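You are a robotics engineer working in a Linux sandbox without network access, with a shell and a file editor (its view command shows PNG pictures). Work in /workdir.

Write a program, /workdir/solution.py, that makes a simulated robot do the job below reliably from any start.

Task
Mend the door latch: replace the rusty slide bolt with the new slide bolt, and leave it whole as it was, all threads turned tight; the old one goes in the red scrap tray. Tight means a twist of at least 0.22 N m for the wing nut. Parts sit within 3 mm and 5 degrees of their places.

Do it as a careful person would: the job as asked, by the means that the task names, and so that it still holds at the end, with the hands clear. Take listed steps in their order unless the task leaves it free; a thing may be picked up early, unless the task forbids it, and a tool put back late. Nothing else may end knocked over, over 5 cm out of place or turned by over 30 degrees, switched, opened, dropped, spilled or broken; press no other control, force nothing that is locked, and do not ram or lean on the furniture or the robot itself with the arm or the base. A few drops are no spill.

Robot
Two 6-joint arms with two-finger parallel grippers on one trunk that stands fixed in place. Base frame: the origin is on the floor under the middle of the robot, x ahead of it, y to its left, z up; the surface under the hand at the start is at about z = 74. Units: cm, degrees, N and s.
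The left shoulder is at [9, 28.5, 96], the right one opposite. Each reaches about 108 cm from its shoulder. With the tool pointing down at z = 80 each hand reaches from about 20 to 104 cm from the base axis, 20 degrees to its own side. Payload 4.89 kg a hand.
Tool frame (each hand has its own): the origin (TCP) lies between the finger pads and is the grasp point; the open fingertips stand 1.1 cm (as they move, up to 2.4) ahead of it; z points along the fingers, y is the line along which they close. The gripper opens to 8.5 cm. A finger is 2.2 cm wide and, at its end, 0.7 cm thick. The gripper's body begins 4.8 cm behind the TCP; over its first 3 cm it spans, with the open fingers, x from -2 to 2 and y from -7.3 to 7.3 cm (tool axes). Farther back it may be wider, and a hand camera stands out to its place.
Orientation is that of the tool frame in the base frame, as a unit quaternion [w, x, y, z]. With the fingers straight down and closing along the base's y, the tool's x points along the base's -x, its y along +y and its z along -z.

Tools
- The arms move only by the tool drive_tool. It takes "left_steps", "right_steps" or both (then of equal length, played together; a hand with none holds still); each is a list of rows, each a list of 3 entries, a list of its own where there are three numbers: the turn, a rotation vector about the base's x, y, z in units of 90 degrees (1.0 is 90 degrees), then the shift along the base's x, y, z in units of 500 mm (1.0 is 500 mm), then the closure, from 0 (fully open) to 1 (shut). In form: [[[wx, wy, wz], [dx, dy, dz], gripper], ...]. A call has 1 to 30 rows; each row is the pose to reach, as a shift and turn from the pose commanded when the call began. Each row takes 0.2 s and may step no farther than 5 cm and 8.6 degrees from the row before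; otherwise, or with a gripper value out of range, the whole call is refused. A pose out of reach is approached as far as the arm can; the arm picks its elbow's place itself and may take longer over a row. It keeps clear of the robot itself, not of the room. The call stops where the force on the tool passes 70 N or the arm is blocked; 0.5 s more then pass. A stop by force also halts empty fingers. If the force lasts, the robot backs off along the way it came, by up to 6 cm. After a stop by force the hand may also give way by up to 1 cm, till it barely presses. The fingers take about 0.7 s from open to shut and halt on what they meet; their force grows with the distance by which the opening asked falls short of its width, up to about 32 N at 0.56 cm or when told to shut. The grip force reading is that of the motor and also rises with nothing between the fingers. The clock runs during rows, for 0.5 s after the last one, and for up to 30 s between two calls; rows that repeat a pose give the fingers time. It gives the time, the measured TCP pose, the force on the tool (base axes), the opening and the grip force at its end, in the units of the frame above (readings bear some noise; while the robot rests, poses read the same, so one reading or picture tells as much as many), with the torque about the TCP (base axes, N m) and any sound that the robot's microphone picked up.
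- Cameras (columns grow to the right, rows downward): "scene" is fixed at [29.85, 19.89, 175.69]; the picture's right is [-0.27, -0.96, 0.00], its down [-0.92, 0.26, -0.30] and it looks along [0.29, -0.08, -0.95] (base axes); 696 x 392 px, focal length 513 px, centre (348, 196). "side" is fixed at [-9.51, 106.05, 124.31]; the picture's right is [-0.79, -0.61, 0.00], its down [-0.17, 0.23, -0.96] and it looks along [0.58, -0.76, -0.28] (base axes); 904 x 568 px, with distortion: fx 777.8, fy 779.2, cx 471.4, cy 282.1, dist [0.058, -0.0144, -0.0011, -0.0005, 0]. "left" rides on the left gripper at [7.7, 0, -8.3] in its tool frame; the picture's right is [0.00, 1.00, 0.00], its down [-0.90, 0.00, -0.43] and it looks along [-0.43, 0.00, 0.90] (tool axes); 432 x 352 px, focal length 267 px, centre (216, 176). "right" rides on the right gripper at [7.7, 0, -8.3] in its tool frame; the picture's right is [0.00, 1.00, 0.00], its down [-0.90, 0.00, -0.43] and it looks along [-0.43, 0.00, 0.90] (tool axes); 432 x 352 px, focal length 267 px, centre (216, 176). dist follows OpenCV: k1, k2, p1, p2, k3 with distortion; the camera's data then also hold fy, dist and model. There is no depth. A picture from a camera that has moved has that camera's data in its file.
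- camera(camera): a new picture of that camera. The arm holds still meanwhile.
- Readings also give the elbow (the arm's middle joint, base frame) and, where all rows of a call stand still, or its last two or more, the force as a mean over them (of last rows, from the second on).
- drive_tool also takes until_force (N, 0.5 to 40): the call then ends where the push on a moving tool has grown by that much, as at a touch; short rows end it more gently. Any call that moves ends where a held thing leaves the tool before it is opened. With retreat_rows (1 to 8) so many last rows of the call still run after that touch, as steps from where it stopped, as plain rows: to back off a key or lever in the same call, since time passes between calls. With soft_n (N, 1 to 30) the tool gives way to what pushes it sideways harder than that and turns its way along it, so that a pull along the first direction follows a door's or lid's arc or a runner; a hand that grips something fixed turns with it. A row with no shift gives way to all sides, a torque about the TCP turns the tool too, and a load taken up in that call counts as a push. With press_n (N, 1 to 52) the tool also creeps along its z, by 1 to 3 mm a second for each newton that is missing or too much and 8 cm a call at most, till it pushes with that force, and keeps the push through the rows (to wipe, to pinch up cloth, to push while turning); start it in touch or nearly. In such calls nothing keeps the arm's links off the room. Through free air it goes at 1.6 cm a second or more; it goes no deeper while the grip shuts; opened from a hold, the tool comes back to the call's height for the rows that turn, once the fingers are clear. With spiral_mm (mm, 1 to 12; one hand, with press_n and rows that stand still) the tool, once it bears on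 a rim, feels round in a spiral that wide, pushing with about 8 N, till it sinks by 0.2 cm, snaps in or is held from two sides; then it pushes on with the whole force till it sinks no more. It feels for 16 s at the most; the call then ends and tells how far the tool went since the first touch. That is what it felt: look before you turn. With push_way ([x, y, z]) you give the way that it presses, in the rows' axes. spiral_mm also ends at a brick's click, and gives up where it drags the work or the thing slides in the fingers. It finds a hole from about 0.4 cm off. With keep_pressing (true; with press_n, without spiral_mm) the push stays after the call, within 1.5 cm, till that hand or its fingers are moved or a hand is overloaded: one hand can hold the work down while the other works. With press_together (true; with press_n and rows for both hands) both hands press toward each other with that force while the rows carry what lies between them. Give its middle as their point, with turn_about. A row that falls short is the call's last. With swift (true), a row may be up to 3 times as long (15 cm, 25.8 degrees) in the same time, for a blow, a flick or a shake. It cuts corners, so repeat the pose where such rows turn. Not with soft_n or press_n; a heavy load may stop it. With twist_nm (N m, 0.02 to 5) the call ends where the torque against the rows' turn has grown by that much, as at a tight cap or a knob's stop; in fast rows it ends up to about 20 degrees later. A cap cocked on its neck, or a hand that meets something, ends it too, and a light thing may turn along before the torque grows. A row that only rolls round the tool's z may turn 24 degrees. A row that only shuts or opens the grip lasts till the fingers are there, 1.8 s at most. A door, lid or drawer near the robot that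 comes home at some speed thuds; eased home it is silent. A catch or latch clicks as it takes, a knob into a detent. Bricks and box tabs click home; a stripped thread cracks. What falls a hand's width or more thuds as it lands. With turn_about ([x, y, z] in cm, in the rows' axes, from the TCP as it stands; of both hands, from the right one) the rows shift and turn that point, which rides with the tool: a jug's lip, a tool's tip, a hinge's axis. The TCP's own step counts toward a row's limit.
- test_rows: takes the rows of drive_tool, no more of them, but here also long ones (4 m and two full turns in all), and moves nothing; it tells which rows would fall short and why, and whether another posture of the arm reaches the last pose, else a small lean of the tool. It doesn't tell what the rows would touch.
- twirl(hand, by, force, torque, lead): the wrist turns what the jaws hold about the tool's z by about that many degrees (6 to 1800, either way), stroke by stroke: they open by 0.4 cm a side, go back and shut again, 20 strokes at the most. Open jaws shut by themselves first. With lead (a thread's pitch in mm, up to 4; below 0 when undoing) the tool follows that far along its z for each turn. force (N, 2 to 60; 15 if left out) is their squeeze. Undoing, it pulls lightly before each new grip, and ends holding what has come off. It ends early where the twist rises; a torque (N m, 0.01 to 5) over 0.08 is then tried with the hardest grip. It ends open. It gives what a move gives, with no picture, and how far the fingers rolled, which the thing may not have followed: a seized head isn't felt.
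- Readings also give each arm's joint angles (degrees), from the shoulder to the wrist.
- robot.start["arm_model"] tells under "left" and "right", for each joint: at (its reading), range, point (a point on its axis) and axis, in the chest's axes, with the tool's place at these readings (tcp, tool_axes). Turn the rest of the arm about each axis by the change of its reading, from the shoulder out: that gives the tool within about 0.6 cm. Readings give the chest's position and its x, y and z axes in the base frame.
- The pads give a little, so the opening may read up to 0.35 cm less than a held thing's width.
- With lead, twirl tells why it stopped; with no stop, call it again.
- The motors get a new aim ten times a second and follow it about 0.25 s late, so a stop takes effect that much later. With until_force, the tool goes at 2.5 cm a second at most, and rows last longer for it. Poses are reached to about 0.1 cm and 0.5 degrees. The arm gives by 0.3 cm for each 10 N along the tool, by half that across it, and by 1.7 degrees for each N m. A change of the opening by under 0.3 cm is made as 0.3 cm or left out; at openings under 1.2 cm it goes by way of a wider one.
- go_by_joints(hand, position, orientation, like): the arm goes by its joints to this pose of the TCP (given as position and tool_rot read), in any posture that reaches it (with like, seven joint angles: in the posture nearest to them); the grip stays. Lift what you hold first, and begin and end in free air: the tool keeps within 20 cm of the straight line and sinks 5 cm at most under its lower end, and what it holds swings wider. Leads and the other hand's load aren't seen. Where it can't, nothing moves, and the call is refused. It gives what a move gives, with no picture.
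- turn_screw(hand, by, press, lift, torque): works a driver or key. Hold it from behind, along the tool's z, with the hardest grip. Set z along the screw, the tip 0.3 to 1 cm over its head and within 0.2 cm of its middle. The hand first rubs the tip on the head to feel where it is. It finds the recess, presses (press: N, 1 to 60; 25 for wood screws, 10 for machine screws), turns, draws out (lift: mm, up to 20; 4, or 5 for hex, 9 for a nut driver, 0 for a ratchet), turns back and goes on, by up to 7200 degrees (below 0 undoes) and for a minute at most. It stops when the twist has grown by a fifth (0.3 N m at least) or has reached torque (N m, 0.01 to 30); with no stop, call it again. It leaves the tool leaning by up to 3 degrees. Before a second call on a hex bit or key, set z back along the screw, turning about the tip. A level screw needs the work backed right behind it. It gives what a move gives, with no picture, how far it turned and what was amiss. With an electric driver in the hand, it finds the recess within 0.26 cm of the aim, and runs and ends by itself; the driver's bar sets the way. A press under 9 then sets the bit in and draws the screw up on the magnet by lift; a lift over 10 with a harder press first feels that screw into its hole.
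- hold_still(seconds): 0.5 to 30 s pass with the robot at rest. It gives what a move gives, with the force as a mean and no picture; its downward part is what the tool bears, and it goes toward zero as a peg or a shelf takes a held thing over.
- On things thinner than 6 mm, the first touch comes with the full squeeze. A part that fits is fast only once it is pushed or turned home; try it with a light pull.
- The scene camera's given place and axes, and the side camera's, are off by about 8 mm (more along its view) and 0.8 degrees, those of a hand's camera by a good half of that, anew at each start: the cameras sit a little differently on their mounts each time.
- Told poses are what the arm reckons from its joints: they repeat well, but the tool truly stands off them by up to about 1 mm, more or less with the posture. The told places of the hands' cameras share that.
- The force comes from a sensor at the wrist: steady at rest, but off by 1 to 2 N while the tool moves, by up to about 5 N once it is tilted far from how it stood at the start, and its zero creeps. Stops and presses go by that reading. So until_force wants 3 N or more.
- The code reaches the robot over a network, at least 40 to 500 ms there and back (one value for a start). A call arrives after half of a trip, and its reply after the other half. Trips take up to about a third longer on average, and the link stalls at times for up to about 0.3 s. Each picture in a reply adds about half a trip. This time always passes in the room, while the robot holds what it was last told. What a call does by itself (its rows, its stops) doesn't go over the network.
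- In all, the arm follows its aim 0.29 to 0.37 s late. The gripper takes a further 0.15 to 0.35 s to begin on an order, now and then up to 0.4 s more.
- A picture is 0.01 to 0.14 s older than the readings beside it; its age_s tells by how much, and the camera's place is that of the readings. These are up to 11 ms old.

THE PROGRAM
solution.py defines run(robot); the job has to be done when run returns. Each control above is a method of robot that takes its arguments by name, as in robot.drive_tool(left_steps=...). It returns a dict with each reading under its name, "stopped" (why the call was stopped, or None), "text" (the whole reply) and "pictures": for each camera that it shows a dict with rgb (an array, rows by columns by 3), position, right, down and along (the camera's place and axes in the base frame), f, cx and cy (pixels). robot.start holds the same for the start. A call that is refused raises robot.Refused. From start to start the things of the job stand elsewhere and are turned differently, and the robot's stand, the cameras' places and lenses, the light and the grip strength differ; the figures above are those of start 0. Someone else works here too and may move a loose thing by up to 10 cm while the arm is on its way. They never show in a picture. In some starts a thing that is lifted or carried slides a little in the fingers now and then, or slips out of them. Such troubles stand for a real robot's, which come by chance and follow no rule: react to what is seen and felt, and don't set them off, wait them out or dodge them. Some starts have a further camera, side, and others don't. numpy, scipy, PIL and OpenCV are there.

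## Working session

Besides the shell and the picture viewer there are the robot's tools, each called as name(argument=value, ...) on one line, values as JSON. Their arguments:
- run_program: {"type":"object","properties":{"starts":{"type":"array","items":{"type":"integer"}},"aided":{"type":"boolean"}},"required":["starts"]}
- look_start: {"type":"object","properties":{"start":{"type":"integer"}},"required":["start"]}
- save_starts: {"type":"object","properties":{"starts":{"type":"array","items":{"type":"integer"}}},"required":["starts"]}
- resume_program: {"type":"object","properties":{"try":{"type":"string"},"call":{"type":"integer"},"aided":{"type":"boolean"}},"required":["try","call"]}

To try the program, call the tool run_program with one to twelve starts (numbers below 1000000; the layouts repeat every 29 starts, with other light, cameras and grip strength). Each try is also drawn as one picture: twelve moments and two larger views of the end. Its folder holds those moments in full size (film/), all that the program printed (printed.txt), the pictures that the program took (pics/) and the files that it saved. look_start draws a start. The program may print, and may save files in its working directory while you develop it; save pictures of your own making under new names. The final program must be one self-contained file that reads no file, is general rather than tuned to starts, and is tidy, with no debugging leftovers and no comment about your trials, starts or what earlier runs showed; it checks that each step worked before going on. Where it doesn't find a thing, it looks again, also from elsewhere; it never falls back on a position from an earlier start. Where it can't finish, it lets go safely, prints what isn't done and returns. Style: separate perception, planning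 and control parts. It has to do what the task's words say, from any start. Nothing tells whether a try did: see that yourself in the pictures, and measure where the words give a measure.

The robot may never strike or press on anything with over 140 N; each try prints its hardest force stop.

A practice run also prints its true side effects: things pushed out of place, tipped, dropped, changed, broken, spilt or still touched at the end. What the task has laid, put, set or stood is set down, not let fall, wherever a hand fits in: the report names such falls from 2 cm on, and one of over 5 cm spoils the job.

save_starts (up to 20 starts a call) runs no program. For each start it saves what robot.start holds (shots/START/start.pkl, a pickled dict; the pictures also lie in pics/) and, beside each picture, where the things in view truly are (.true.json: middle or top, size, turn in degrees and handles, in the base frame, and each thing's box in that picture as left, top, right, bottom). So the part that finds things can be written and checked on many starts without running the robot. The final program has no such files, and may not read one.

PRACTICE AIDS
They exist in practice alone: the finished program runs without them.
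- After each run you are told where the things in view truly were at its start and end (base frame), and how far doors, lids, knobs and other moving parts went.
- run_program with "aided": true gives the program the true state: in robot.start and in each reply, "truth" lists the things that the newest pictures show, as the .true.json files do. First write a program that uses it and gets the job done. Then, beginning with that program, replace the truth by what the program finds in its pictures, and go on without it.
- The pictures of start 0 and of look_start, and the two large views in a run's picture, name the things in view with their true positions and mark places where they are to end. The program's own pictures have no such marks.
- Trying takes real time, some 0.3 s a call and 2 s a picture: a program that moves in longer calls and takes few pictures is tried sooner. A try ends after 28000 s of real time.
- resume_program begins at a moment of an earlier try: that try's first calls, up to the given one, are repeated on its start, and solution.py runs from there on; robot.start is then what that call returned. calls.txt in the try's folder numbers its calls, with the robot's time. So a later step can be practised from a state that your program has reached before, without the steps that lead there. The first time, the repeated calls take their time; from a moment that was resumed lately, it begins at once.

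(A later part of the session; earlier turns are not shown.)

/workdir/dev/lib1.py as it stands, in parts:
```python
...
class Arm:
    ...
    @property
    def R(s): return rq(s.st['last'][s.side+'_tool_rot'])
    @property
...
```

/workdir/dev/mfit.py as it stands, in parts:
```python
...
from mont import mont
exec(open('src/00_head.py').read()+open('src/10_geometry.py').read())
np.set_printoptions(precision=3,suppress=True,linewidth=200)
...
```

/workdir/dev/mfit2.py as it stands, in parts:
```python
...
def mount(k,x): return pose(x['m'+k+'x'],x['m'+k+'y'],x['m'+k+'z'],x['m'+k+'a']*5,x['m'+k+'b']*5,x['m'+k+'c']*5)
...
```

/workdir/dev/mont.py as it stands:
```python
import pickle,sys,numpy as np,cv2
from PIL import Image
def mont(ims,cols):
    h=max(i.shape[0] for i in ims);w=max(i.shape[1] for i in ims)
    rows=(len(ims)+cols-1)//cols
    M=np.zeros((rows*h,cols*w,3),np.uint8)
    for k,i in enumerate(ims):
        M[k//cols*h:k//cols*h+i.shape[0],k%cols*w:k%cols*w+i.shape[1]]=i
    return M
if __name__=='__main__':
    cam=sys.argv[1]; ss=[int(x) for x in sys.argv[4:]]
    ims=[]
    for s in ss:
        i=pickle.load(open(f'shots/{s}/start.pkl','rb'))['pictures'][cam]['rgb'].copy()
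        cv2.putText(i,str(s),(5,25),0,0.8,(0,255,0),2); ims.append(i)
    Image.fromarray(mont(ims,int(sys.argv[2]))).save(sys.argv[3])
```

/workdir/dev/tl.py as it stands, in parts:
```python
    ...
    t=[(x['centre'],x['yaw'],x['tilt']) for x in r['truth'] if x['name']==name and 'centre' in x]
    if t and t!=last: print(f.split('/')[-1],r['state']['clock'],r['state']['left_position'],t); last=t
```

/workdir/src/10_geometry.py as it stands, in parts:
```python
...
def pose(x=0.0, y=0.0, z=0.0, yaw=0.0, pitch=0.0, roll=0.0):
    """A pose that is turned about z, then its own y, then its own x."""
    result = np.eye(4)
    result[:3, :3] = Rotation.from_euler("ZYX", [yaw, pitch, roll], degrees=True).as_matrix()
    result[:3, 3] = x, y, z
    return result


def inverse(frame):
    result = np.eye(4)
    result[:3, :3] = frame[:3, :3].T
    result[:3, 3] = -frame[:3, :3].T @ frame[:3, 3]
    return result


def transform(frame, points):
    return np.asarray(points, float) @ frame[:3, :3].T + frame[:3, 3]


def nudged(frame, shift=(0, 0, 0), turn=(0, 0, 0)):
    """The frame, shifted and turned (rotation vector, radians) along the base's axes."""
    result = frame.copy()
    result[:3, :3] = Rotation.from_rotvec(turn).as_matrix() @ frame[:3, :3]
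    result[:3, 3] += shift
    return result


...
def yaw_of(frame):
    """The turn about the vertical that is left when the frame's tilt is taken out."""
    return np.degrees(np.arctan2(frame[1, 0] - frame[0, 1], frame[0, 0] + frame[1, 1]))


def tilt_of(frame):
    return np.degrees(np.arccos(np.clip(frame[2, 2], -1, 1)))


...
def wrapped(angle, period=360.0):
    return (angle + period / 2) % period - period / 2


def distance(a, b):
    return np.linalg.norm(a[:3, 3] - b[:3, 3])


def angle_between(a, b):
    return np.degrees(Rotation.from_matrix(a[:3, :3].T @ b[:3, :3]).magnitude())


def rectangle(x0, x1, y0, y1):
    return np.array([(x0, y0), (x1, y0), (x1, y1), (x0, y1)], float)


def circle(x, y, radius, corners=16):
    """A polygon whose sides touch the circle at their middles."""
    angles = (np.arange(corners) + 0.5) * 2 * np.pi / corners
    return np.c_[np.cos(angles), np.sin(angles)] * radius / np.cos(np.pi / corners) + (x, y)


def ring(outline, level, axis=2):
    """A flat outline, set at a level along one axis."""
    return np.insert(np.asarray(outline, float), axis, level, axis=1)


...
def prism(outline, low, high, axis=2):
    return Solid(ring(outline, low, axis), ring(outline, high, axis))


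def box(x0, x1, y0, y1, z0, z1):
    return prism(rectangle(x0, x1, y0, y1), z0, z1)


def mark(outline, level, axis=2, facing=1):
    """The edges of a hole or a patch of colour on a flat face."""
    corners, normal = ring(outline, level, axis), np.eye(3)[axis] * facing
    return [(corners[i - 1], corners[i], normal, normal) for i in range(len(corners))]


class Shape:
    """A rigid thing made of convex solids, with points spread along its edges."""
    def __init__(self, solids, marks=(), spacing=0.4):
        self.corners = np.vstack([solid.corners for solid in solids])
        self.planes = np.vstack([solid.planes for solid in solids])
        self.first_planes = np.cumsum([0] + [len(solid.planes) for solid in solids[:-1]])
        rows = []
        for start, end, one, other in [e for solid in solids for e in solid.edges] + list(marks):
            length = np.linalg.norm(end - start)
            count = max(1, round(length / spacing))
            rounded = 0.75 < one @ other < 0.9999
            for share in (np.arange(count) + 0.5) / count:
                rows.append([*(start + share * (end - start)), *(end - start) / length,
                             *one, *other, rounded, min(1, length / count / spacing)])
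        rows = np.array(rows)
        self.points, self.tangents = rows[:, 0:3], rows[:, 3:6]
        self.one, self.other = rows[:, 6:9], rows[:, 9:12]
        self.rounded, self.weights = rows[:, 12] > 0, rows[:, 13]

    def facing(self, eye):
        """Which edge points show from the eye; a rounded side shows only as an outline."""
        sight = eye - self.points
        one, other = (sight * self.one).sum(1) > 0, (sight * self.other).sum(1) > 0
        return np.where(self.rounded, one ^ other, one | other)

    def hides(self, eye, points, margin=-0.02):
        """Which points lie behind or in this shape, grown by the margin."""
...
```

```bash
cd /workdir; python - <<'E'
s=open('src/10_geometry.py').read()
s=s.replace("""        self.corners = np.vstack([solid.corners for solid in solids])
        self.planes = np.vstack([solid.planes for solid in solids])
""","""        self.solids = solids
        self.corners = np.vstack([solid.corners for solid in solids])
        self.middle = (self.corners.min(0) + self.corners.max(0)) / 2
        self.radius = np.linalg.norm(self.corners - self.middle, axis=1).max()
        self.planes = np.vstack([solid.planes for solid in solids])
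""")
open('src/10_geometry.py','w').write(s)
E
cat > src/20_models.py <<'E'

# ---------------------------------------------------------------------------
# Models: what the things and the gripper look like
#
# Each thing's origin is in the middle of its underside.  As assembled, x runs
# from stud to stud and y along the bolt, from its nose to its tab.
# ---------------------------------------------------------------------------

TABLE = 74.0
STUD_OFFSET = 4.4
STUD_TOP = 5.0
BOLT_SEAT = 2.6
COVER_SEAT = 3.4
NUT_SEAT = 3.68
THREAD_START = 4.48
THREAD_PITCH = 0.125
CYLINDER_Y = -3.75
LUG_Y = 1.34


def board_shape():
    solids = [box(-8.6, 8.6, -14.3, 14.3, 0, 2.0), box(-8.05, 8.05, -14.1, 14.1, 2.0, 2.4),
              box(-6.05, 6.05, -6.05, 6.05, 2.4, BOLT_SEAT)]
    marks = []
    for side in (-1, 1):
        solids += [box(side * 6.87, side * 8.1, -14.07, 14.07, 2.0, 2.75),
                   box(side * 1.72, side * 2.38, -5.36, 5.36, BOLT_SEAT, 3.33),
                   box(side * 1.97, side * 4.0, -12.7, -9.8, 2.4, 4.6),
                   prism(circle(side * STUD_OFFSET, 0, 0.86, 12), BOLT_SEAT, COVER_SEAT),
                   prism(circle(side * STUD_OFFSET, 0, 0.35, 10), COVER_SEAT, STUD_TOP)]
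        for end in (-1, 1):
            marks += mark(circle(side * 5.82, end * 13.15, 0.37, 8), 2.42)
    return Shape(solids, marks, spacing=0.7)


def cover_shape():
    solids = [box(-6.03, 6.03, -6.03, 6.03, 0, 0.29),
              prism(circle(0, CYLINDER_Y, 1.59, 20), 0.29, 2.7)]
    marks = mark(circle(0, CYLINDER_Y, 1.2), 2.7) + mark(rectangle(-0.35, 0.35, -1, 5.15), 0.29)
    for side in (-1, 1):
        marks += mark(circle(side * STUD_OFFSET, 0, 0.46, 10), 0.29)
    return Shape(solids, marks)


def bolt_shape():
    half_bar = [(0.98, -9.75), (1.6, -8.6), (1.6, 9.75)]
    half_lug = [(1.48, 0.6), (1.48, 3.08), (1.36, 3.54), (1.02, 3.88), (0.56, 4.0)]
    bar = half_bar + [(-x, y) for x, y in half_bar[::-1]]
    lug = np.array(half_lug + [(-y, z) for y, z in half_lug[::-1]]) + (LUG_Y, 0)
    solids = [prism(bar, 0, 0.6), box(-1.6, 1.6, 9.27, 9.75, 0.6, 3.2), prism(lug, -0.2, 0.2, 0)]
    hole = circle(LUG_Y, 2.72, 0.56, 8)
    return Shape(solids, mark(hole, 0.2, 0, 1) + mark(hole, -0.2, 0, -1))


def nut_shape():
    wing = np.array([(0.6, 0.15), (0.9, 0.15), (2.1, 1.2), (2.1, 1.55), (1.76, 2.2),
                     (1.35, 2.2), (0.6, 1.06)])
    solids = [prism(circle(0, 0, 0.84), 0, 1.06)]
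    solids += [prism(wing * (side, 1), -0.165, 0.165, 0) for side in (-1, 1)]
    bore = circle(0, 0, 0.35, 10)
    return Shape(solids, mark(bore, 1.06) + mark(bore, 0, 2, -1), spacing=0.25)


def tray_shape():
    solids = [box(-13, 13, -7.5, 7.5, 0, 0.4)]
    for side in (-1, 1):
        solids += [box(-13, 13, side * 6.9, side * 7.5, 0.4, 3),
                   box(side * 12.4, side * 13, -6.9, 6.9, 0.4, 3)]
    return Shape(solids, spacing=1.0)


def gripper_shape(opening):
    """The gripper in the hand's frame: z up along the fingers, y the way they close."""
    tip = -np.interp(opening, [1.7, 3.0, 4.2, 6.5, 8.5], [2.36, 2.30, 2.16, 1.75, 1.05])
    inner = opening / 2
    solids = [box(-2.0, 2.0, -4.5, 4.5, 4.8, 9.0)]
    for side in (-1, 1):
        link = np.array([(inner + 0.1, tip + 3.9), (inner + 0.9, tip + 2.7),
                         (inner + 2.2, tip + 3.7), (inner + 4.0, tip + 6.3), (inner + 4.0, 7.5),
                         (inner + 0.1, 7.5)])
        solids += [box(-1.1, 1.1, side * inner, side * (inner + 0.75), tip, tip + 3.9),
                   prism(link * (side, 1), -1.4, 1.4, 0)]
    return Shape(solids, spacing=0.6)


def patch(xs, ys, z):
    return np.array([(x, y, z) for x in xs for y in ys], float)


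class Thing:
    """A thing of the job: its shape, some points of a telling colour, and where it is."""

    def __init__(self, name, shape, colour, coloured_points):
        self.name, self.shape = name, shape
        self.colour, self.coloured_points = colour, coloured_points
        self.pose = None

    @property
    def middle(self):
        return transform(self.pose, self.shape.middle)

E
cat > src/30_perception.py <<'E'

# ---------------------------------------------------------------------------
# Perception: from pictures to poses
# ---------------------------------------------------------------------------

DIRECTIONS = 12

# Hue range (degrees) and saturation range of each colour, after white balance.
COLOURS = {"yellow": (43, 62, 0.4, 1), "brass": (26, 44, 0.5, 1), "rust": (3, 24, 0.3, 0.75),
           "red": (-15, 8, 0.4, 1), "grey": (-180, 180, 0, 0.25)}

# How far a fit may move a thing along (cm) and about (degrees) its own x, y and z.
FREE = (2, 2, 2, 20, 20, 20)
FLAT = (2, 2, 1e-4, 1e-4, 1e-4, 20)
MOUNT_PLAY = (0.5, 0.5, 0.7, 0.7, 0.7, 0.7)


class Mount:
    """How a camera truly sits, relative to the place that the robot tells."""

    def __init__(self):
        self.error = np.eye(4)


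class View:
    """One picture, with the camera's place and the picture's edges and colours."""

    def __init__(self, picture, mount=None, hand=None, opening=None):
        self.rgb = np.asarray(picture["rgb"])[..., :3].astype(np.float32)
        self.mount = mount or Mount()
        self.focal, self.centre = picture["f"], np.array([picture["cx"], picture["cy"]]) - 0.5
        self.told = pose(*picture["position"])
        axes = np.column_stack([picture["right"], picture["down"], picture["along"]])
        self.told[:3, :3] = Rotation.from_matrix(axes).as_matrix()

        smooth = cv2.GaussianBlur(np.log(self.rgb + 30), (0, 0), 0.5)
        gx, gy = cv2.Scharr(smooth, -1, 1, 0) / 32, cv2.Scharr(smooth, -1, 0, 1) / 32
        products = np.dstack([(gx * gx).mean(2), (gx * gy).mean(2), (gy * gy).mean(2)])
        self.tensor = cv2.GaussianBlur(products, (0, 0), 0.6)
        self.noise = max(np.sqrt(np.median(products[..., 0] + products[..., 2])), 0.003)

        self.free = np.zeros(self.rgb.shape[:2], np.uint8)
        self.free[3:-3, 3:-3] = 1
        if hand is not None:
            for solid in gripper_shape(opening).solids:
                cv2.fillConvexPoly(self.free, self.outline(transform(hand, solid.corners)), 0)
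            self.free = cv2.erode(self.free, np.ones((5, 5), np.uint8))

    @property
    def frame(self):
        return self.told @ self.mount.error

    def project(self, points):
        local = transform(inverse(self.frame), points)
        return local[..., :2] / np.maximum(local[..., 2:], 0.1) * self.focal + self.centre

    def outline(self, points):
        return cv2.convexHull(np.rint(self.project(points)).astype(np.int32))

    def cells(self, pixels):
        """Row and column indices; pixels beyond the picture fall on its masked border."""
        height, width = self.free.shape
        index = np.rint(np.clip(pixels, 0, (width - 1, height - 1))).astype(int)
        return index[..., 1], index[..., 0]

    def tinted(self, colour):
        """A map that is 1 where the picture has that colour."""
        rgb = cv2.GaussianBlur(self.rgb, (0, 0), 0.8) + 1
        brightest = rgb.max(2)
        neutral = (rgb.min(2) > 0.75 * brightest) & (brightest > 60) & (brightest < 240)
        if neutral.sum() > 500:
            rgb /= np.median(rgb[neutral] / brightest[neutral][:, None], axis=0)
        hue, saturation, _ = cv2.split(cv2.cvtColor(rgb, cv2.COLOR_RGB2HSV))
        hue = wrapped(hue)
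        low, high, pale, full = COLOURS[colour]
        inside = (hue >= low) & (hue <= high) & (saturation >= pale) & (saturation <= full)
        return inside.astype(np.uint8) * self.free

    def quality(self, strength):
        return strength ** 2 / (strength ** 2 + (3 * self.noise) ** 2)

    def seen_edges(self, thing, place, others):
        """Edge points of a thing at that place that show: points, pixels, normals, weights."""
        shape, eye = thing.shape, self.frame[:3, 3]
        index = np.flatnonzero(shape.facing(transform(inverse(place), eye)))
        points = transform(place, shape.points[index])
        shown = self.free[self.cells(self.project(points))] > 0
        middle = transform(place, shape.middle)
        blockers = [(shape, place)] + [
            (other.shape, other.pose) for other in others
            if np.linalg.norm(other.middle - middle) < other.shape.radius + shape.radius + 4]
        for blocker, at in blockers:
            local = inverse(at)
            shown[shown] = ~blocker.hides(transform(local, eye), transform(local, points[shown]))
        index, points = index[shown], points[shown]
        pixels = self.project(points)
        along = self.project(points + 0.01 * shape.tangents[index] @ place[:3, :3].T) - pixels
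        length = np.linalg.norm(along, axis=1) + 1e-9
        scale = 0.01 * self.focal / np.linalg.norm(points - eye, axis=1)
        weights = shape.weights[index] * np.minimum(length / scale, 1)
        return points, pixels, along[:, ::-1] * (1, -1) / length[:, None], weights

    def nearest_edges(self, pixels, normals, reach):
        """For each pixel: the offset of the likeliest edge along its normal, and its quality."""
        if not len(pixels):
            return np.zeros(0), np.zeros(0)
        steps = np.arange(-reach - 0.5, reach + 0.51, 0.5)
        spots = (pixels[:, None] + steps[:, None] * normals[:, None]).astype(np.float32)
        xx, xy, yy = cv2.split(cv2.remap(self.tensor, spots, None, cv2.INTER_CUBIC))
        nx, ny = normals[:, :1], normals[:, 1:]
        energy = np.maximum(xx * nx * nx + 2 * xy * nx * ny + yy * ny * ny, 0)
        across = np.sqrt(energy)
        strength = np.maximum(across - np.sqrt(np.maximum(xx + yy - energy, 0)), 0)[:, 1:-1]
        before, at, after = across[:, :-2], across[:, 1:-1], across[:, 2:]
        quality = self.quality(strength) * ((at >= before) & (at > after))
        merit = quality * strength ** 0.3 * np.exp(-0.5 * (steps[1:-1] / (0.6 * reach)) ** 2)
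        best = np.arange(len(pixels)), merit.argmax(1)
        bend = np.minimum(before[best] - 2 * at[best] + after[best], -1e-9)
        fine = np.clip(0.25 * (before[best] - after[best]) / bend, -0.25, 0.25)
        return steps[1:-1][best[1]] + fine, quality[best]

    def direction_maps(self, spread, others):
        """Edge evidence for each direction in the picture, without the edges of known things."""
        xx, xy, yy = cv2.split(self.tensor)
        strength = np.sqrt(np.hypot(xx - yy, 2 * xy))
        strength = np.maximum(strength - cv2.GaussianBlur(strength, (0, 0), 4), 0)
        quality = self.quality(1.5 * strength) * self.free
        normal = np.degrees(np.arctan2(2 * xy, xx - yy)) / 2
        explained = np.zeros((DIRECTIONS, *quality.shape), np.uint8)
        for other in others:
            rest = [thing for thing in others if thing is not other]
            _, pixels, normals, _ = self.seen_edges(other, other.pose, rest)
            for pixel, (nx, ny) in zip(pixels, normals):
                ends = np.rint([pixel - (-5 * ny, 5 * nx), pixel + (-5 * ny, 5 * nx)]).astype(int)
                for turn in (-1, 0, 1):
                    layer = explained[(direction_of(-ny, nx) + turn) % DIRECTIONS]
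                    cv2.line(layer, *map(tuple, ends.tolist()), 1, 4)
        kernel = cv2.getStructuringElement(cv2.MORPH_ELLIPSE, (2 * spread + 1,) * 2)
        maps = []
        for k in range(DIRECTIONS):
            off = wrapped(normal + 90 - k * 180 / DIRECTIONS, 180)
            evidence = quality * np.exp(-(off / 20) ** 2) * (1 - 0.8 * explained[k])
            maps.append(cv2.dilate(evidence.astype(np.float32), kernel))
        return np.maximum(maps - 0.7 * np.mean(maps, axis=0), 0)


def direction_of(dx, dy):
    return np.rint(np.arctan2(dy, dx) * DIRECTIONS / np.pi).astype(int) % DIRECTIONS


def twist_pose(twist):
    return nudged(np.eye(4), twist[:3], twist[3:])


def fit(views, thing, start, others=(), play=FREE, reaches=(8, 5, 3, 2, 2), mount=None):
    """Move a thing from a rough pose till its edges lie on those in the views.

    With a mount, that is corrected as well.  Returns the thing's pose.
    """
    spreads = np.array([play, MOUNT_PLAY if mount else (1e-6,) * 6], float)
    spreads[:, 3:] = np.radians(spreads[:, 3:])
    prior = 1 / spreads.ravel() ** 2
    pivot = pose(*thing.shape.middle)
    place, state = start, np.zeros(12)
    if mount:
        state[6:] = *mount.error[:3, 3], *Rotation.from_matrix(mount.error[:3, :3]).as_rotvec()
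    for reach in reaches:
        rows, offsets, weights = [], [], []
        for view in views:
            points, pixels, normals, weight = view.seen_edges(thing, place, others)
            offset, quality = view.nearest_edges(pixels, normals, reach)
            local = transform(inverse(view.frame), points)
            depth = local[:, 2:]
            slope = np.c_[normals, -(normals * local[:, :2] / depth).sum(1)] * view.focal / depth
            to_thing = inverse(place @ pivot)
            own_slope = slope @ (to_thing @ view.frame)[:3, :3].T
            rows.append(np.c_[own_slope, np.cross(transform(to_thing, points), own_slope),
                              -slope, -np.cross(local, slope)])
            offsets.append(offset)
            weights.append(weight * quality)
        rows, offsets, weights = np.vstack(rows), np.hstack(offsets), np.hstack(weights)
        step = np.zeros(12)
        for _ in range(5):
            trust = 0.25 * weights / (1 + ((offsets - rows @ step) / max(0.7, reach / 3)) ** 2)
            step = np.linalg.solve(rows.T @ (rows * trust[:, None]) + np.diag(prior),
                                   rows.T @ (trust * offsets) - prior * state)
        state += step
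        place = place @ pivot @ twist_pose(step[:6]) @ inverse(pivot)
        if mount:
            mount.error = twist_pose(state[6:])
    return place


def support(views, thing, place, others=()):
    """The share of a thing's edges that the views show where that pose puts them."""
    found = expected = 0.0
    for view in views:
        _, pixels, normals, weights = view.seen_edges(thing, place, others)
        offsets, quality = view.nearest_edges(pixels, normals, 2)
        found += weights @ (quality * np.exp(-(offsets / 1.6) ** 2))
        expected += max(weights.sum(), 0.12 * thing.shape.weights.sum())
    return found / expected


def colour_share(views, thing, place):
    """The share of a thing's coloured points that have their colour in the views."""
    hits = shown = 0
    for view in views:
        cells = view.cells(view.project(transform(place, thing.coloured_points)))
        hits += view.tinted(thing.colour)[cells].sum()
        shown += view.free[cells].sum()
    return hits / max(shown, 1)


def evidence_volume(views, thing, others, grid, levels):
    """Edge evidence for each level heading, and colour evidence last, at each level and cell."""
    cell = grid[1, 0, 0] - grid[0, 0, 0]
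    total = np.zeros((DIRECTIONS + 1, len(levels), *grid.shape[:2]), np.float32)
    count = np.zeros(total.shape[1:], np.float32)
    for view in views:
        middle = grid + (0, 0, np.mean(levels))
        range_ = view.frame[2, 3] - np.mean(levels)
        maps = view.direction_maps(max(1, round(0.7 * cell * view.focal / range_)), others)
        tint = cv2.blur(view.tinted(thing.colour).astype(np.float32), (3, 3))
        pixels, directions = view.project(middle), []
        for angle in np.arange(DIRECTIONS) * np.pi / DIRECTIONS:
            along = view.project(middle + (0.1 * np.cos(angle), 0.1 * np.sin(angle), 0)) - pixels
            directions.append(direction_of(along[..., 0], along[..., 1]))
        for k, level in enumerate(levels):
            rows, columns = view.cells(view.project(grid + (0, 0, level)))
            free = view.free[rows, columns]
            total[:-1, k] += maps[np.array(directions), rows, columns] * free
            total[-1, k] += tint[rows, columns]
            count[k] += free
    return np.rint(total * 100 / np.maximum(count, 1)).astype(np.uint16)


def search(views, thing, others, centre, radius, turns, heights, cell, keep=8):
    """Rough poses of a thing near a place, best first.

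    Each of the turns is tried with the thing's lowest point at each of the
    heights (a range: lowest, highest), all over a square round the centre.
    """
    shape, rise = thing.shape, 0.5
    half, rim = int(radius / cell), int(shape.radius / cell) + 2
    axis = np.arange(-half - rim, half + rim + 1) * cell
    grid = np.stack(np.meshgrid(axis + centre[0], axis + centre[1], [0.0], indexing="ij"), -1)
    turned = [transform(turn, shape.corners - shape.middle)[:, 2] for turn in turns]
    layers = int((heights[1] - heights[0]) / rise) + 1
    levels = heights[0] + rise * np.arange(layers + int(max(map(np.ptp, turned)) / rise) + 1)
    volume = evidence_volume(views, thing, others, grid[:, :, 0], levels)

    above = np.array([0.0, 0.0, 200.0])
    index = np.flatnonzero(shape.facing(above) & (np.abs(shape.tangents[:, 2]) < 0.5)
                           & ~shape.hides(above, shape.points))
    index = index[np.searchsorted(np.cumsum(shape.weights[index]),
                                  np.linspace(0, shape.weights[index].sum(), 72, False))]
    tinted = np.resize(thing.coloured_points, (24, 3))
    points = np.vstack([shape.points[index], tinted]) - shape.middle

    size, found = 2 * half + 1, []
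    for turn, corner_heights in zip(turns, turned):
        offsets = transform(turn, points) - (0, 0, corner_heights.min())
        tangents = transform(turn, shape.tangents[index])
        channels = [*direction_of(tangents[:, 0], tangents[:, 1]), *[DIRECTIONS] * len(tinted)]
        cells = np.rint(offsets / (cell, cell, rise)).astype(int) + (rim, rim, 0)
        score = np.zeros((layers, size, size), np.uint16)
        for channel, (i, j, k) in zip(channels, cells.tolist()):
            score += volume[channel, k:k + layers, i:i + size, j:j + size]
        k, i, j = np.unravel_index(score.argmax(), score.shape)
        middle = *grid[i + rim, j + rim, 0, :2], levels[k] - corner_heights.min()
        found.append((score.max(), pose(*middle) @ turn @ pose(*-shape.middle)))

    best = []
    for _, place in sorted(found, key=lambda entry: -int(entry[0])):
        if all(distance(place, other) > 1 or angle_between(place, other) > 12 for other in best):
            best.append(place)
            if len(best) == keep:
                break
    return best

E
cat > dev/off.py <<'E'
import sys,pickle,glob,time,json,numpy as np,cv2
from PIL import Image
sys.path.insert(0,'dev')
from mont import mont
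for f in sorted(glob.glob('src/[0-3]*.py')): exec(compile(open(f).read(),f,'exec'))
np.set_printoptions(precision=2,suppress=True,linewidth=200)
def hand_of(st,side):
    q=st[side+'_tool_rot']; H=pose(*st[side+'_position']); H[:3,:3]=Rotation.from_quat([*q[1:],q[0]]).as_matrix()@np.diag([-1,1,-1]); return H
def load(f,mount=None):
    d=pickle.load(open(f,'rb')); side,p=list(d['pictures'].items())[0]
    if side=='scene': v=View(p)
    else: v=View(p,mount,hand_of(d['state'],side),d['state'][side+'_width']); v.hand=hand_of(d['state'],side)
    v.truth=d.get('truth'); v.name=f; return v
def true(v,name,shape):
    o=[]
    for t in v.truth:
        if t['name']==name and 'centre' in t: o.append(pose(*t['centre'],t['yaw']+90)@pose(*-shape.middle))
    return o
def show(P): return '(%.2f %.2f %.2f y%.1f t%.1f)'%(*P[:3,3],yaw_of(P),tilt_of(P))
def draw(v,items=(),sc=1.5,mask=True,label=None):
    im=cv2.resize(v.rgb.astype(np.uint8),None,fx=sc,fy=sc,interpolation=cv2.INTER_CUBIC)
    if mask:
        m=cv2.resize(v.free,im.shape[1::-1],interpolation=0); cs,_=cv2.findContours(m,cv2.RETR_LIST,cv2.CHAIN_APPROX_NONE); cv2.drawContours(im,cs,-1,(255,0,255),1)
    for th,P in items:
        _,px,n,w=v.seen_edges(th,P,[])
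        for a,b in zip(px,n):
            t=np.array([-b[1],b[0]])*1.5; cv2.line(im,tuple((((a-t+.5)*sc-.5)*16).astype(int)),tuple((((a+t+.5)*sc-.5)*16).astype(int)),(0,255,255),1,cv2.LINE_AA,4)
    cv2.putText(im,label or v.name.split('start')[-1][:-4],(5,18),0,0.55,(0,255,0),2)
    return im
def save(ims,cols,out='v/a.png'): Image.fromarray(mont(ims,cols)).save(out)
STARTS=[0,5,10,11,14,16,19,21,31,44]
def files(s,pat): return sorted(glob.glob(f'runs/010_start{s}/*{pat}*.pkl'))
E
cat > /tmp/t.py <<'E'
exec(open('dev/off.py').read())
ims=[]
for s in STARTS:
    v=load(files(s,'cal')[2]); rgb=v.rgb.astype(np.uint8)
    o=np.zeros_like(rgb)
    for c,col in dict(grey=(90,90,90),yellow=(255,255,0),red=(255,0,0),rust=(255,0,255),brass=(0,255,255)).items(): o[v.tinted(c)>0]=col
    ims+=[cv2.resize(i,None,fx=.9,fy=.9,interpolation=cv2.INTER_AREA) for i in (draw(v,sc=1),o)]
    print(s,v.noise)
save(ims[0::2][:5]+ims[1::2][:5]+ims[0::2][5:]+ims[1::2][5:],5)
E
python /tmp/t.py
```

```text
0 0.014356389
5 0.019357603
10 0.014677696
11 0.013231595
14 0.015043986
16 0.015508925
19 0.014387883
21 0.012972033
31 0.015862176
44 0.019387197
```

View /workdir/v/a.png

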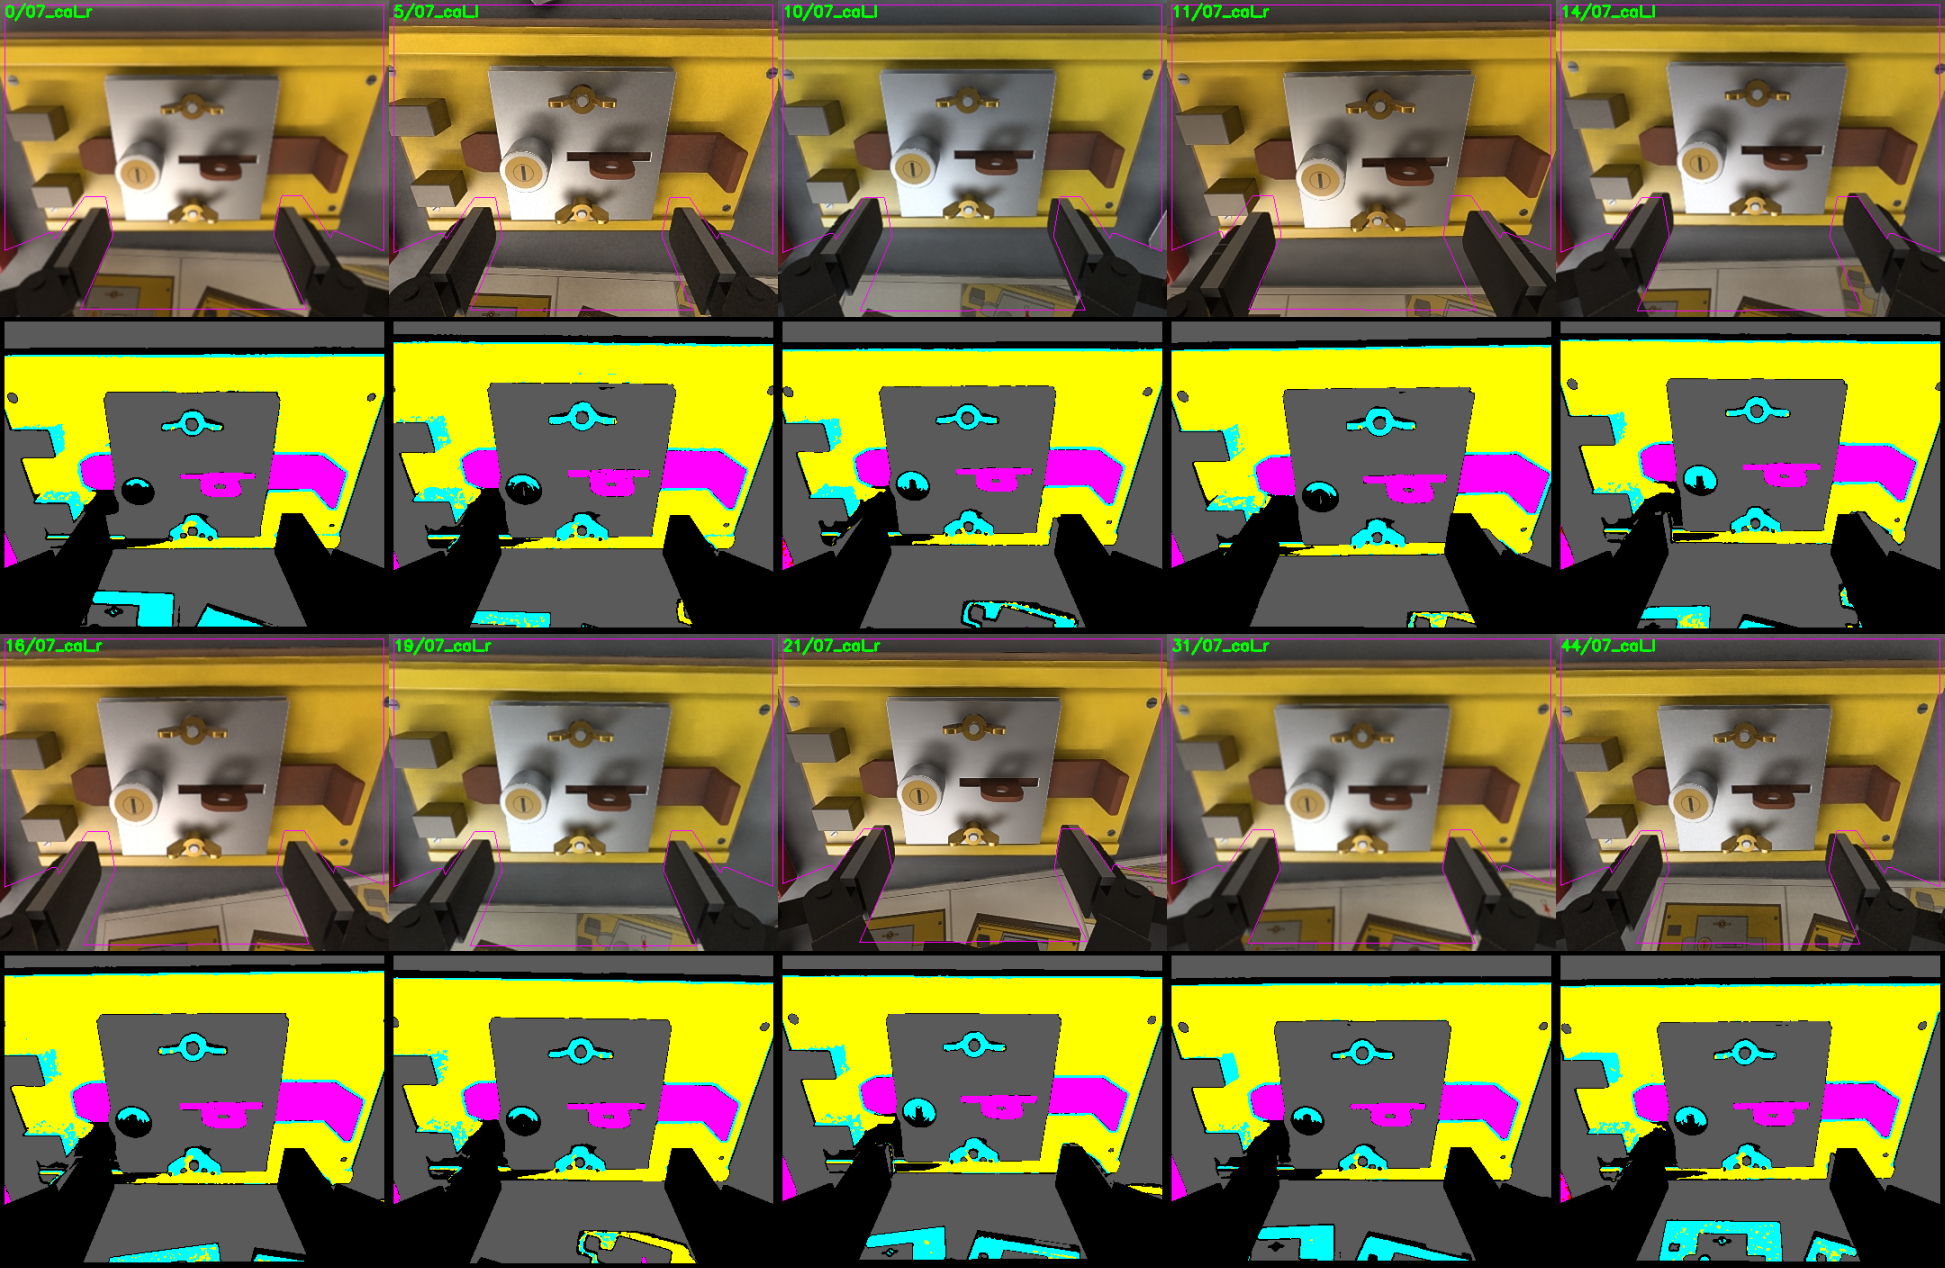

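```bash
cd /workdir; python - <<'E'
s=open('src/20_models.py').read()
s=s.replace("def board_shape():\n","def board_parts():\n").replace("    return Shape(solids, marks, spacing=0.7)\n","    return solids, marks\n")
a=s.index("def cover_shape"); b=s.index("def bolt_shape")
s=s[:a]+'''def cover_parts(z=0.0):
    face, top = z + 0.29, z + 2.7
    solids = [box(-6.03, 6.03, -6.03, 6.03, z, face),
              prism(circle(0, CYLINDER_Y, 1.59, 20), face, top)]
    marks = mark(circle(0, CYLINDER_Y, 1.2), top) + mark(rectangle(-0.35, 0.35, -1, 5.15), face)
    for side in (-1, 1):
        marks += mark(circle(side * STUD_OFFSET, 0, 0.46, 10), face)
    return solids, marks


def shut_latch_shape():
    (board, screws), (cover, holes) = board_parts(), cover_parts(COVER_SEAT)
    return Shape(board + cover, screws + holes, spacing=0.6)


'''+s[b:]
s+='''
class Kit:
    """All things of the job."""

    def __init__(self):
        paint = patch((-6, -4.5, 4.5, 6), (-8, 7.5, 10, 12.5), 2.4)
        bar = patch((-0.9, 0.9), (-8, -6, -4, -2, 4.5, 6.5), 0.6)
        brass = np.vstack([patch((-0.6, 0.6), (0,), 1.06), patch((0,), (-1.4, 1.4), 1.4)])
        self.shut_latch = Thing("latch", shut_latch_shape(), "yellow", paint)
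        self.board = Thing("latch", Shape(*board_parts(), spacing=0.6), "yellow", paint)
        self.cover = Thing("cover", Shape(*cover_parts()), "brass",
                           ring(circle(0, CYLINDER_Y, 0.8, 8), 2.7))
        self.old_bolt = Thing("rusty bolt", bolt_shape(), "rust", bar)
        self.new_bolt = Thing("new bolt", bolt_shape(), "grey", bar)
        self.nuts = [Thing("wing nut", nut_shape(), "brass", brass) for _ in range(2)]
        self.tray = Thing("tray", tray_shape(), "red", patch((-11, -4, 4, 11), (-5.5, 5.5), 0.4))

    def besides(self, thing=None):
        """The other things whose places are known."""
        things = [self.board, self.cover, self.old_bolt, self.new_bolt, self.tray, *self.nuts]
        return [other for other in things if other is not thing and other.pose is not None]

'''
open('src/20_models.py','w').write(s)
s=open('src/30_perception.py').read()
s=s.replace('"brass": (26, 44, 0.5, 1)','"brass": (26, 44, 0.4, 1)')
open('src/30_perception.py','w').write(s)
E
cat > /tmp/t.py <<'E'
exec(open('dev/off.py').read())
K=Kit(); L=K.shut_latch
turns=[pose(yaw=a) for a in range(-180,180,5)]
M={}
for s in STARTS:
    v=load(files(s,'park_s')[0]); t0=time.time()
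    c=search([v],L,[],(65,0),35,turns,(TABLE,TABLE),0.6,keep=4)
    hv=load(files(s,'high')[0]); T=true(hv,'latch cover',K.cover.shape)[0]
    print(s,'true',T[:2,3],'scene',[show(x) for x in c[:3]],'%.2f'%colour_share([v],L,c[0]),'%.1fs'%(time.time()-t0))
    for side in 'lr':
        m=Mount(); t0=time.time(); hv=load(files(s,'high_'+side)[0],m); cal=[load(f,m) for f in files(s,'cal_'+side)]
        cc=search([hv],L,[],c[0][:2,3],6,[pose(yaw=a) for a in range(-180,180,2)],(TABLE,TABLE),0.25,keep=3)
        P=fit([hv],L,cc[0],play=FLAT); s0=support([hv],L,P)
        vs=[hv]
        for v2 in (cal[2],cal[0],cal[1]):
            vs.append(v2); P=fit(vs,L,P,play=FLAT,mount=m,reaches=(14,10,7,5,3,2))
        P=fit(vs,L,P,play=FLAT,mount=m,reaches=(3,2,2))
        M[s,side]=(m.error,P)
        print('   ',side,'err',P[:2,3]-T[:2,3],'%.2f'%yaw_of(P),'mount',m.error[:3,3],Rotation.from_matrix(m.error[:3,:3]).as_rotvec(degrees=True),'sup %.2f'%s0,np.array([support([x],L,P) for x in vs]),'%.1fs'%(time.time()-t0))
pickle.dump(M,open('dev/mounts.pkl','wb'))
E
python /tmp/t.py
```

```text
0 true [69.5 10. ] scene ['(68.00 9.00 74.00 y0.0 t0.0)', '(68.00 9.60 74.00 y-180.0 t0.0)', '(69.20 9.00 74.00 y15.0 t0.0)'] 1.00 0.4s
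    l err [-0.01  0.06] 0.53 mount [ 0.3  -0.   -0.59] [-0.27  0.08 -0.05] sup 0.45 [0.73 0.7  0.73 0.74] 0.5s
    r err [ 0.06 -0.05] 0.11 mount [ 0.02 -0.37 -0.62] [-0.28  0.29  0.15] sup 0.48 [0.7  0.65 0.7  0.69] 0.5s
5 true [ 74.5 -10. ] scene ['(74.00 -12.00 74.00 y0.0 t0.0)', '(74.00 -12.00 74.00 y-180.0 t0.0)', '(74.00 -12.00 74.00 y-15.0 t0.0)'] 1.00 0.3s
    l err [-0.06  0.02] -0.42 mount [-0.04 -0.32  0.39] [-0.61  0.34  0.16] sup 0.62 [0.75 0.66 0.71 0.68] 0.5s
    r err [-0.07  0.04] 0.15 mount [-0.38 -0.13  0.52] [-0.01  0.24  0.22] sup 0.49 [0.7  0.67 0.68 0.71] 0.5s
10 true [69.5 -5. ] scene ['(70.40 -5.40 74.00 y0.0 t0.0)', '(70.40 -5.40 74.00 y-180.0 t0.0)', '(69.20 -6.00 74.00 y-170.0 t0.0)'] 1.00 0.3s
    l err [-0.06 -0.  ] -0.21 mount [ 0.31  0.26 -0.52] [0.44 0.24 0.04] sup 0.51 [0.74 0.68 0.72 0.74] 0.5s
    r err [-0.05 -0.04] 0.04 mount [-0.55 -0.01  0.37] [-0.71  0.04  0.18] sup 0.75 [0.75 0.67 0.72 0.74] 0.5s
11 true [79.5 10. ] scene ['(78.20 9.60 74.00 y0.0 t0.0)', '(78.80 9.60 74.00 y-180.0 t0.0)', '(77.60 9.60 74.00 y175.0 t0.0)'] 1.00 0.3s
    l err [ 0.03 -0.08] -0.11 mount [-0.04  0.09 -1.01] [-0.46 -0.08 -0.04] sup 0.39 [0.8  0.69 0.73 0.74] 0.6s
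    r err [ 0.   -0.06] 0.47 mount [-0.42 -0.13  1.  ] [-0.07  0.21  0.19] sup 0.47 [0.79 0.69 0.74 0.78] 0.5s
14 true [64.5 -5. ] scene ['(63.80 -6.00 74.00 y0.0 t0.0)', '(63.80 -6.00 74.00 y-180.0 t0.0)', '(63.80 -6.00 74.00 y-15.0 t0.0)'] 1.00 0.4s
    l err [-0.05  0.03] -0.13 mount [-0.36  0.5  -0.11] [ 0.27 -0.17  0.01] sup 0.59 [0.74 0.69 0.72 0.74] 0.5s
    r err [-0.03 -0.07] -0.36 mount [-0.1  -0.22 -0.44] [-0.11  0.41  0.23] sup 0.63 [0.77 0.71 0.76 0.75] 0.6s
16 true [79.5  0. ] scene ['(79.40 0.60 74.00 y0.0 t0.0)', '(79.40 0.60 74.00 y-180.0 t0.0)', '(79.40 2.40 74.00 y15.0 t0.0)'] 1.00 0.3s
    l err [ 0.09 -0.02] 0.22 mount [-0.05  0.09 -1.01] [0.29 0.03 0.02] sup 0.41 [0.77 0.7  0.74 0.73] 0.6s
    r err [-0.06 -0.06] 0.34 mount [ 0.14 -0.06  0.72] [ 0.1  -0.19 -0.11] sup 0.47 [0.71 0.69 0.72 0.73] 0.6s
19 true [74.5  5. ] scene ['(75.20 7.20 74.00 y0.0 t0.0)', '(75.20 7.20 74.00 y-180.0 t0.0)', '(76.40 7.20 74.00 y175.0 t0.0)'] 1.00 0.3s
    l err [-0.   -0.04] -0.04 mount [-0.36 -0.18 -0.43] [-0.46 -0.4  -0.09] sup 0.46 [0.72 0.64 0.64 0.68] 0.5s
    r err [-0.08  0.05] -0.56 mount [ 0.11 -0.22 -0.12] [-0.45  0.29  0.09] sup 0.71 [0.75 0.7  0.72 0.72] 0.5s
21 true [64.5 10. ] scene ['(63.80 10.80 74.00 y0.0 t0.0)', '(63.80 10.80 74.00 y-180.0 t0.0)', '(63.20 10.80 74.00 y-15.0 t0.0)'] 1.00 0.4s
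    l err [ 0.06 -0.07] -0.17 mount [-0.03 -0.53 -0.04] [-0.08  0.04  0.04] sup 0.78 [0.78 0.69 0.74 0.72] 0.6s
    r err [ 0.07 -0.08] -0.20 mount [-0.31  0.43 -0.75] [-0.31  0.46  0.27] sup 0.48 [0.81 0.72 0.76 0.77] 0.6s
31 true [69.5 10. ] scene ['(68.60 11.40 74.00 y0.0 t0.0)', '(68.60 11.40 74.00 y-180.0 t0.0)', '(69.80 11.40 74.00 y175.0 t0.0)'] 1.00 0.4s
    l err [ 0.08 -0.  ] -0.26 mount [ 0.31  0.06 -0.1 ] [0.   0.21 0.01] sup 0.72 [0.76 0.7  0.72 0.77] 0.5s
    r err [ 0.01 -0.08] 0.26 mount [ 0.02 -0.04 -0.64] [ 0.01 -0.25 -0.13] sup 0.49 [0.75 0.65 0.67 0.68] 0.5s
44 true [ 74.5 -10. ] scene ['(74.60 -7.20 74.00 y0.0 t0.0)', '(74.60 -7.20 74.00 y-180.0 t0.0)', '(75.80 -7.80 74.00 y15.0 t0.0)'] 1.00 0.3s
    l err [-0.02  0.07] 0.41 mount [ 0.25  0.15 -0.67] [0.44 0.35 0.09] sup 0.45 [0.77 0.66 0.7  0.7 ] 0.5s
    r err [-0.   -0.04] -0.10 mount [-0.12  0.25 -0.02] [0.1  0.29 0.17] sup 0.77 [0.8  0.72 0.75 0.78] 0.4s
```

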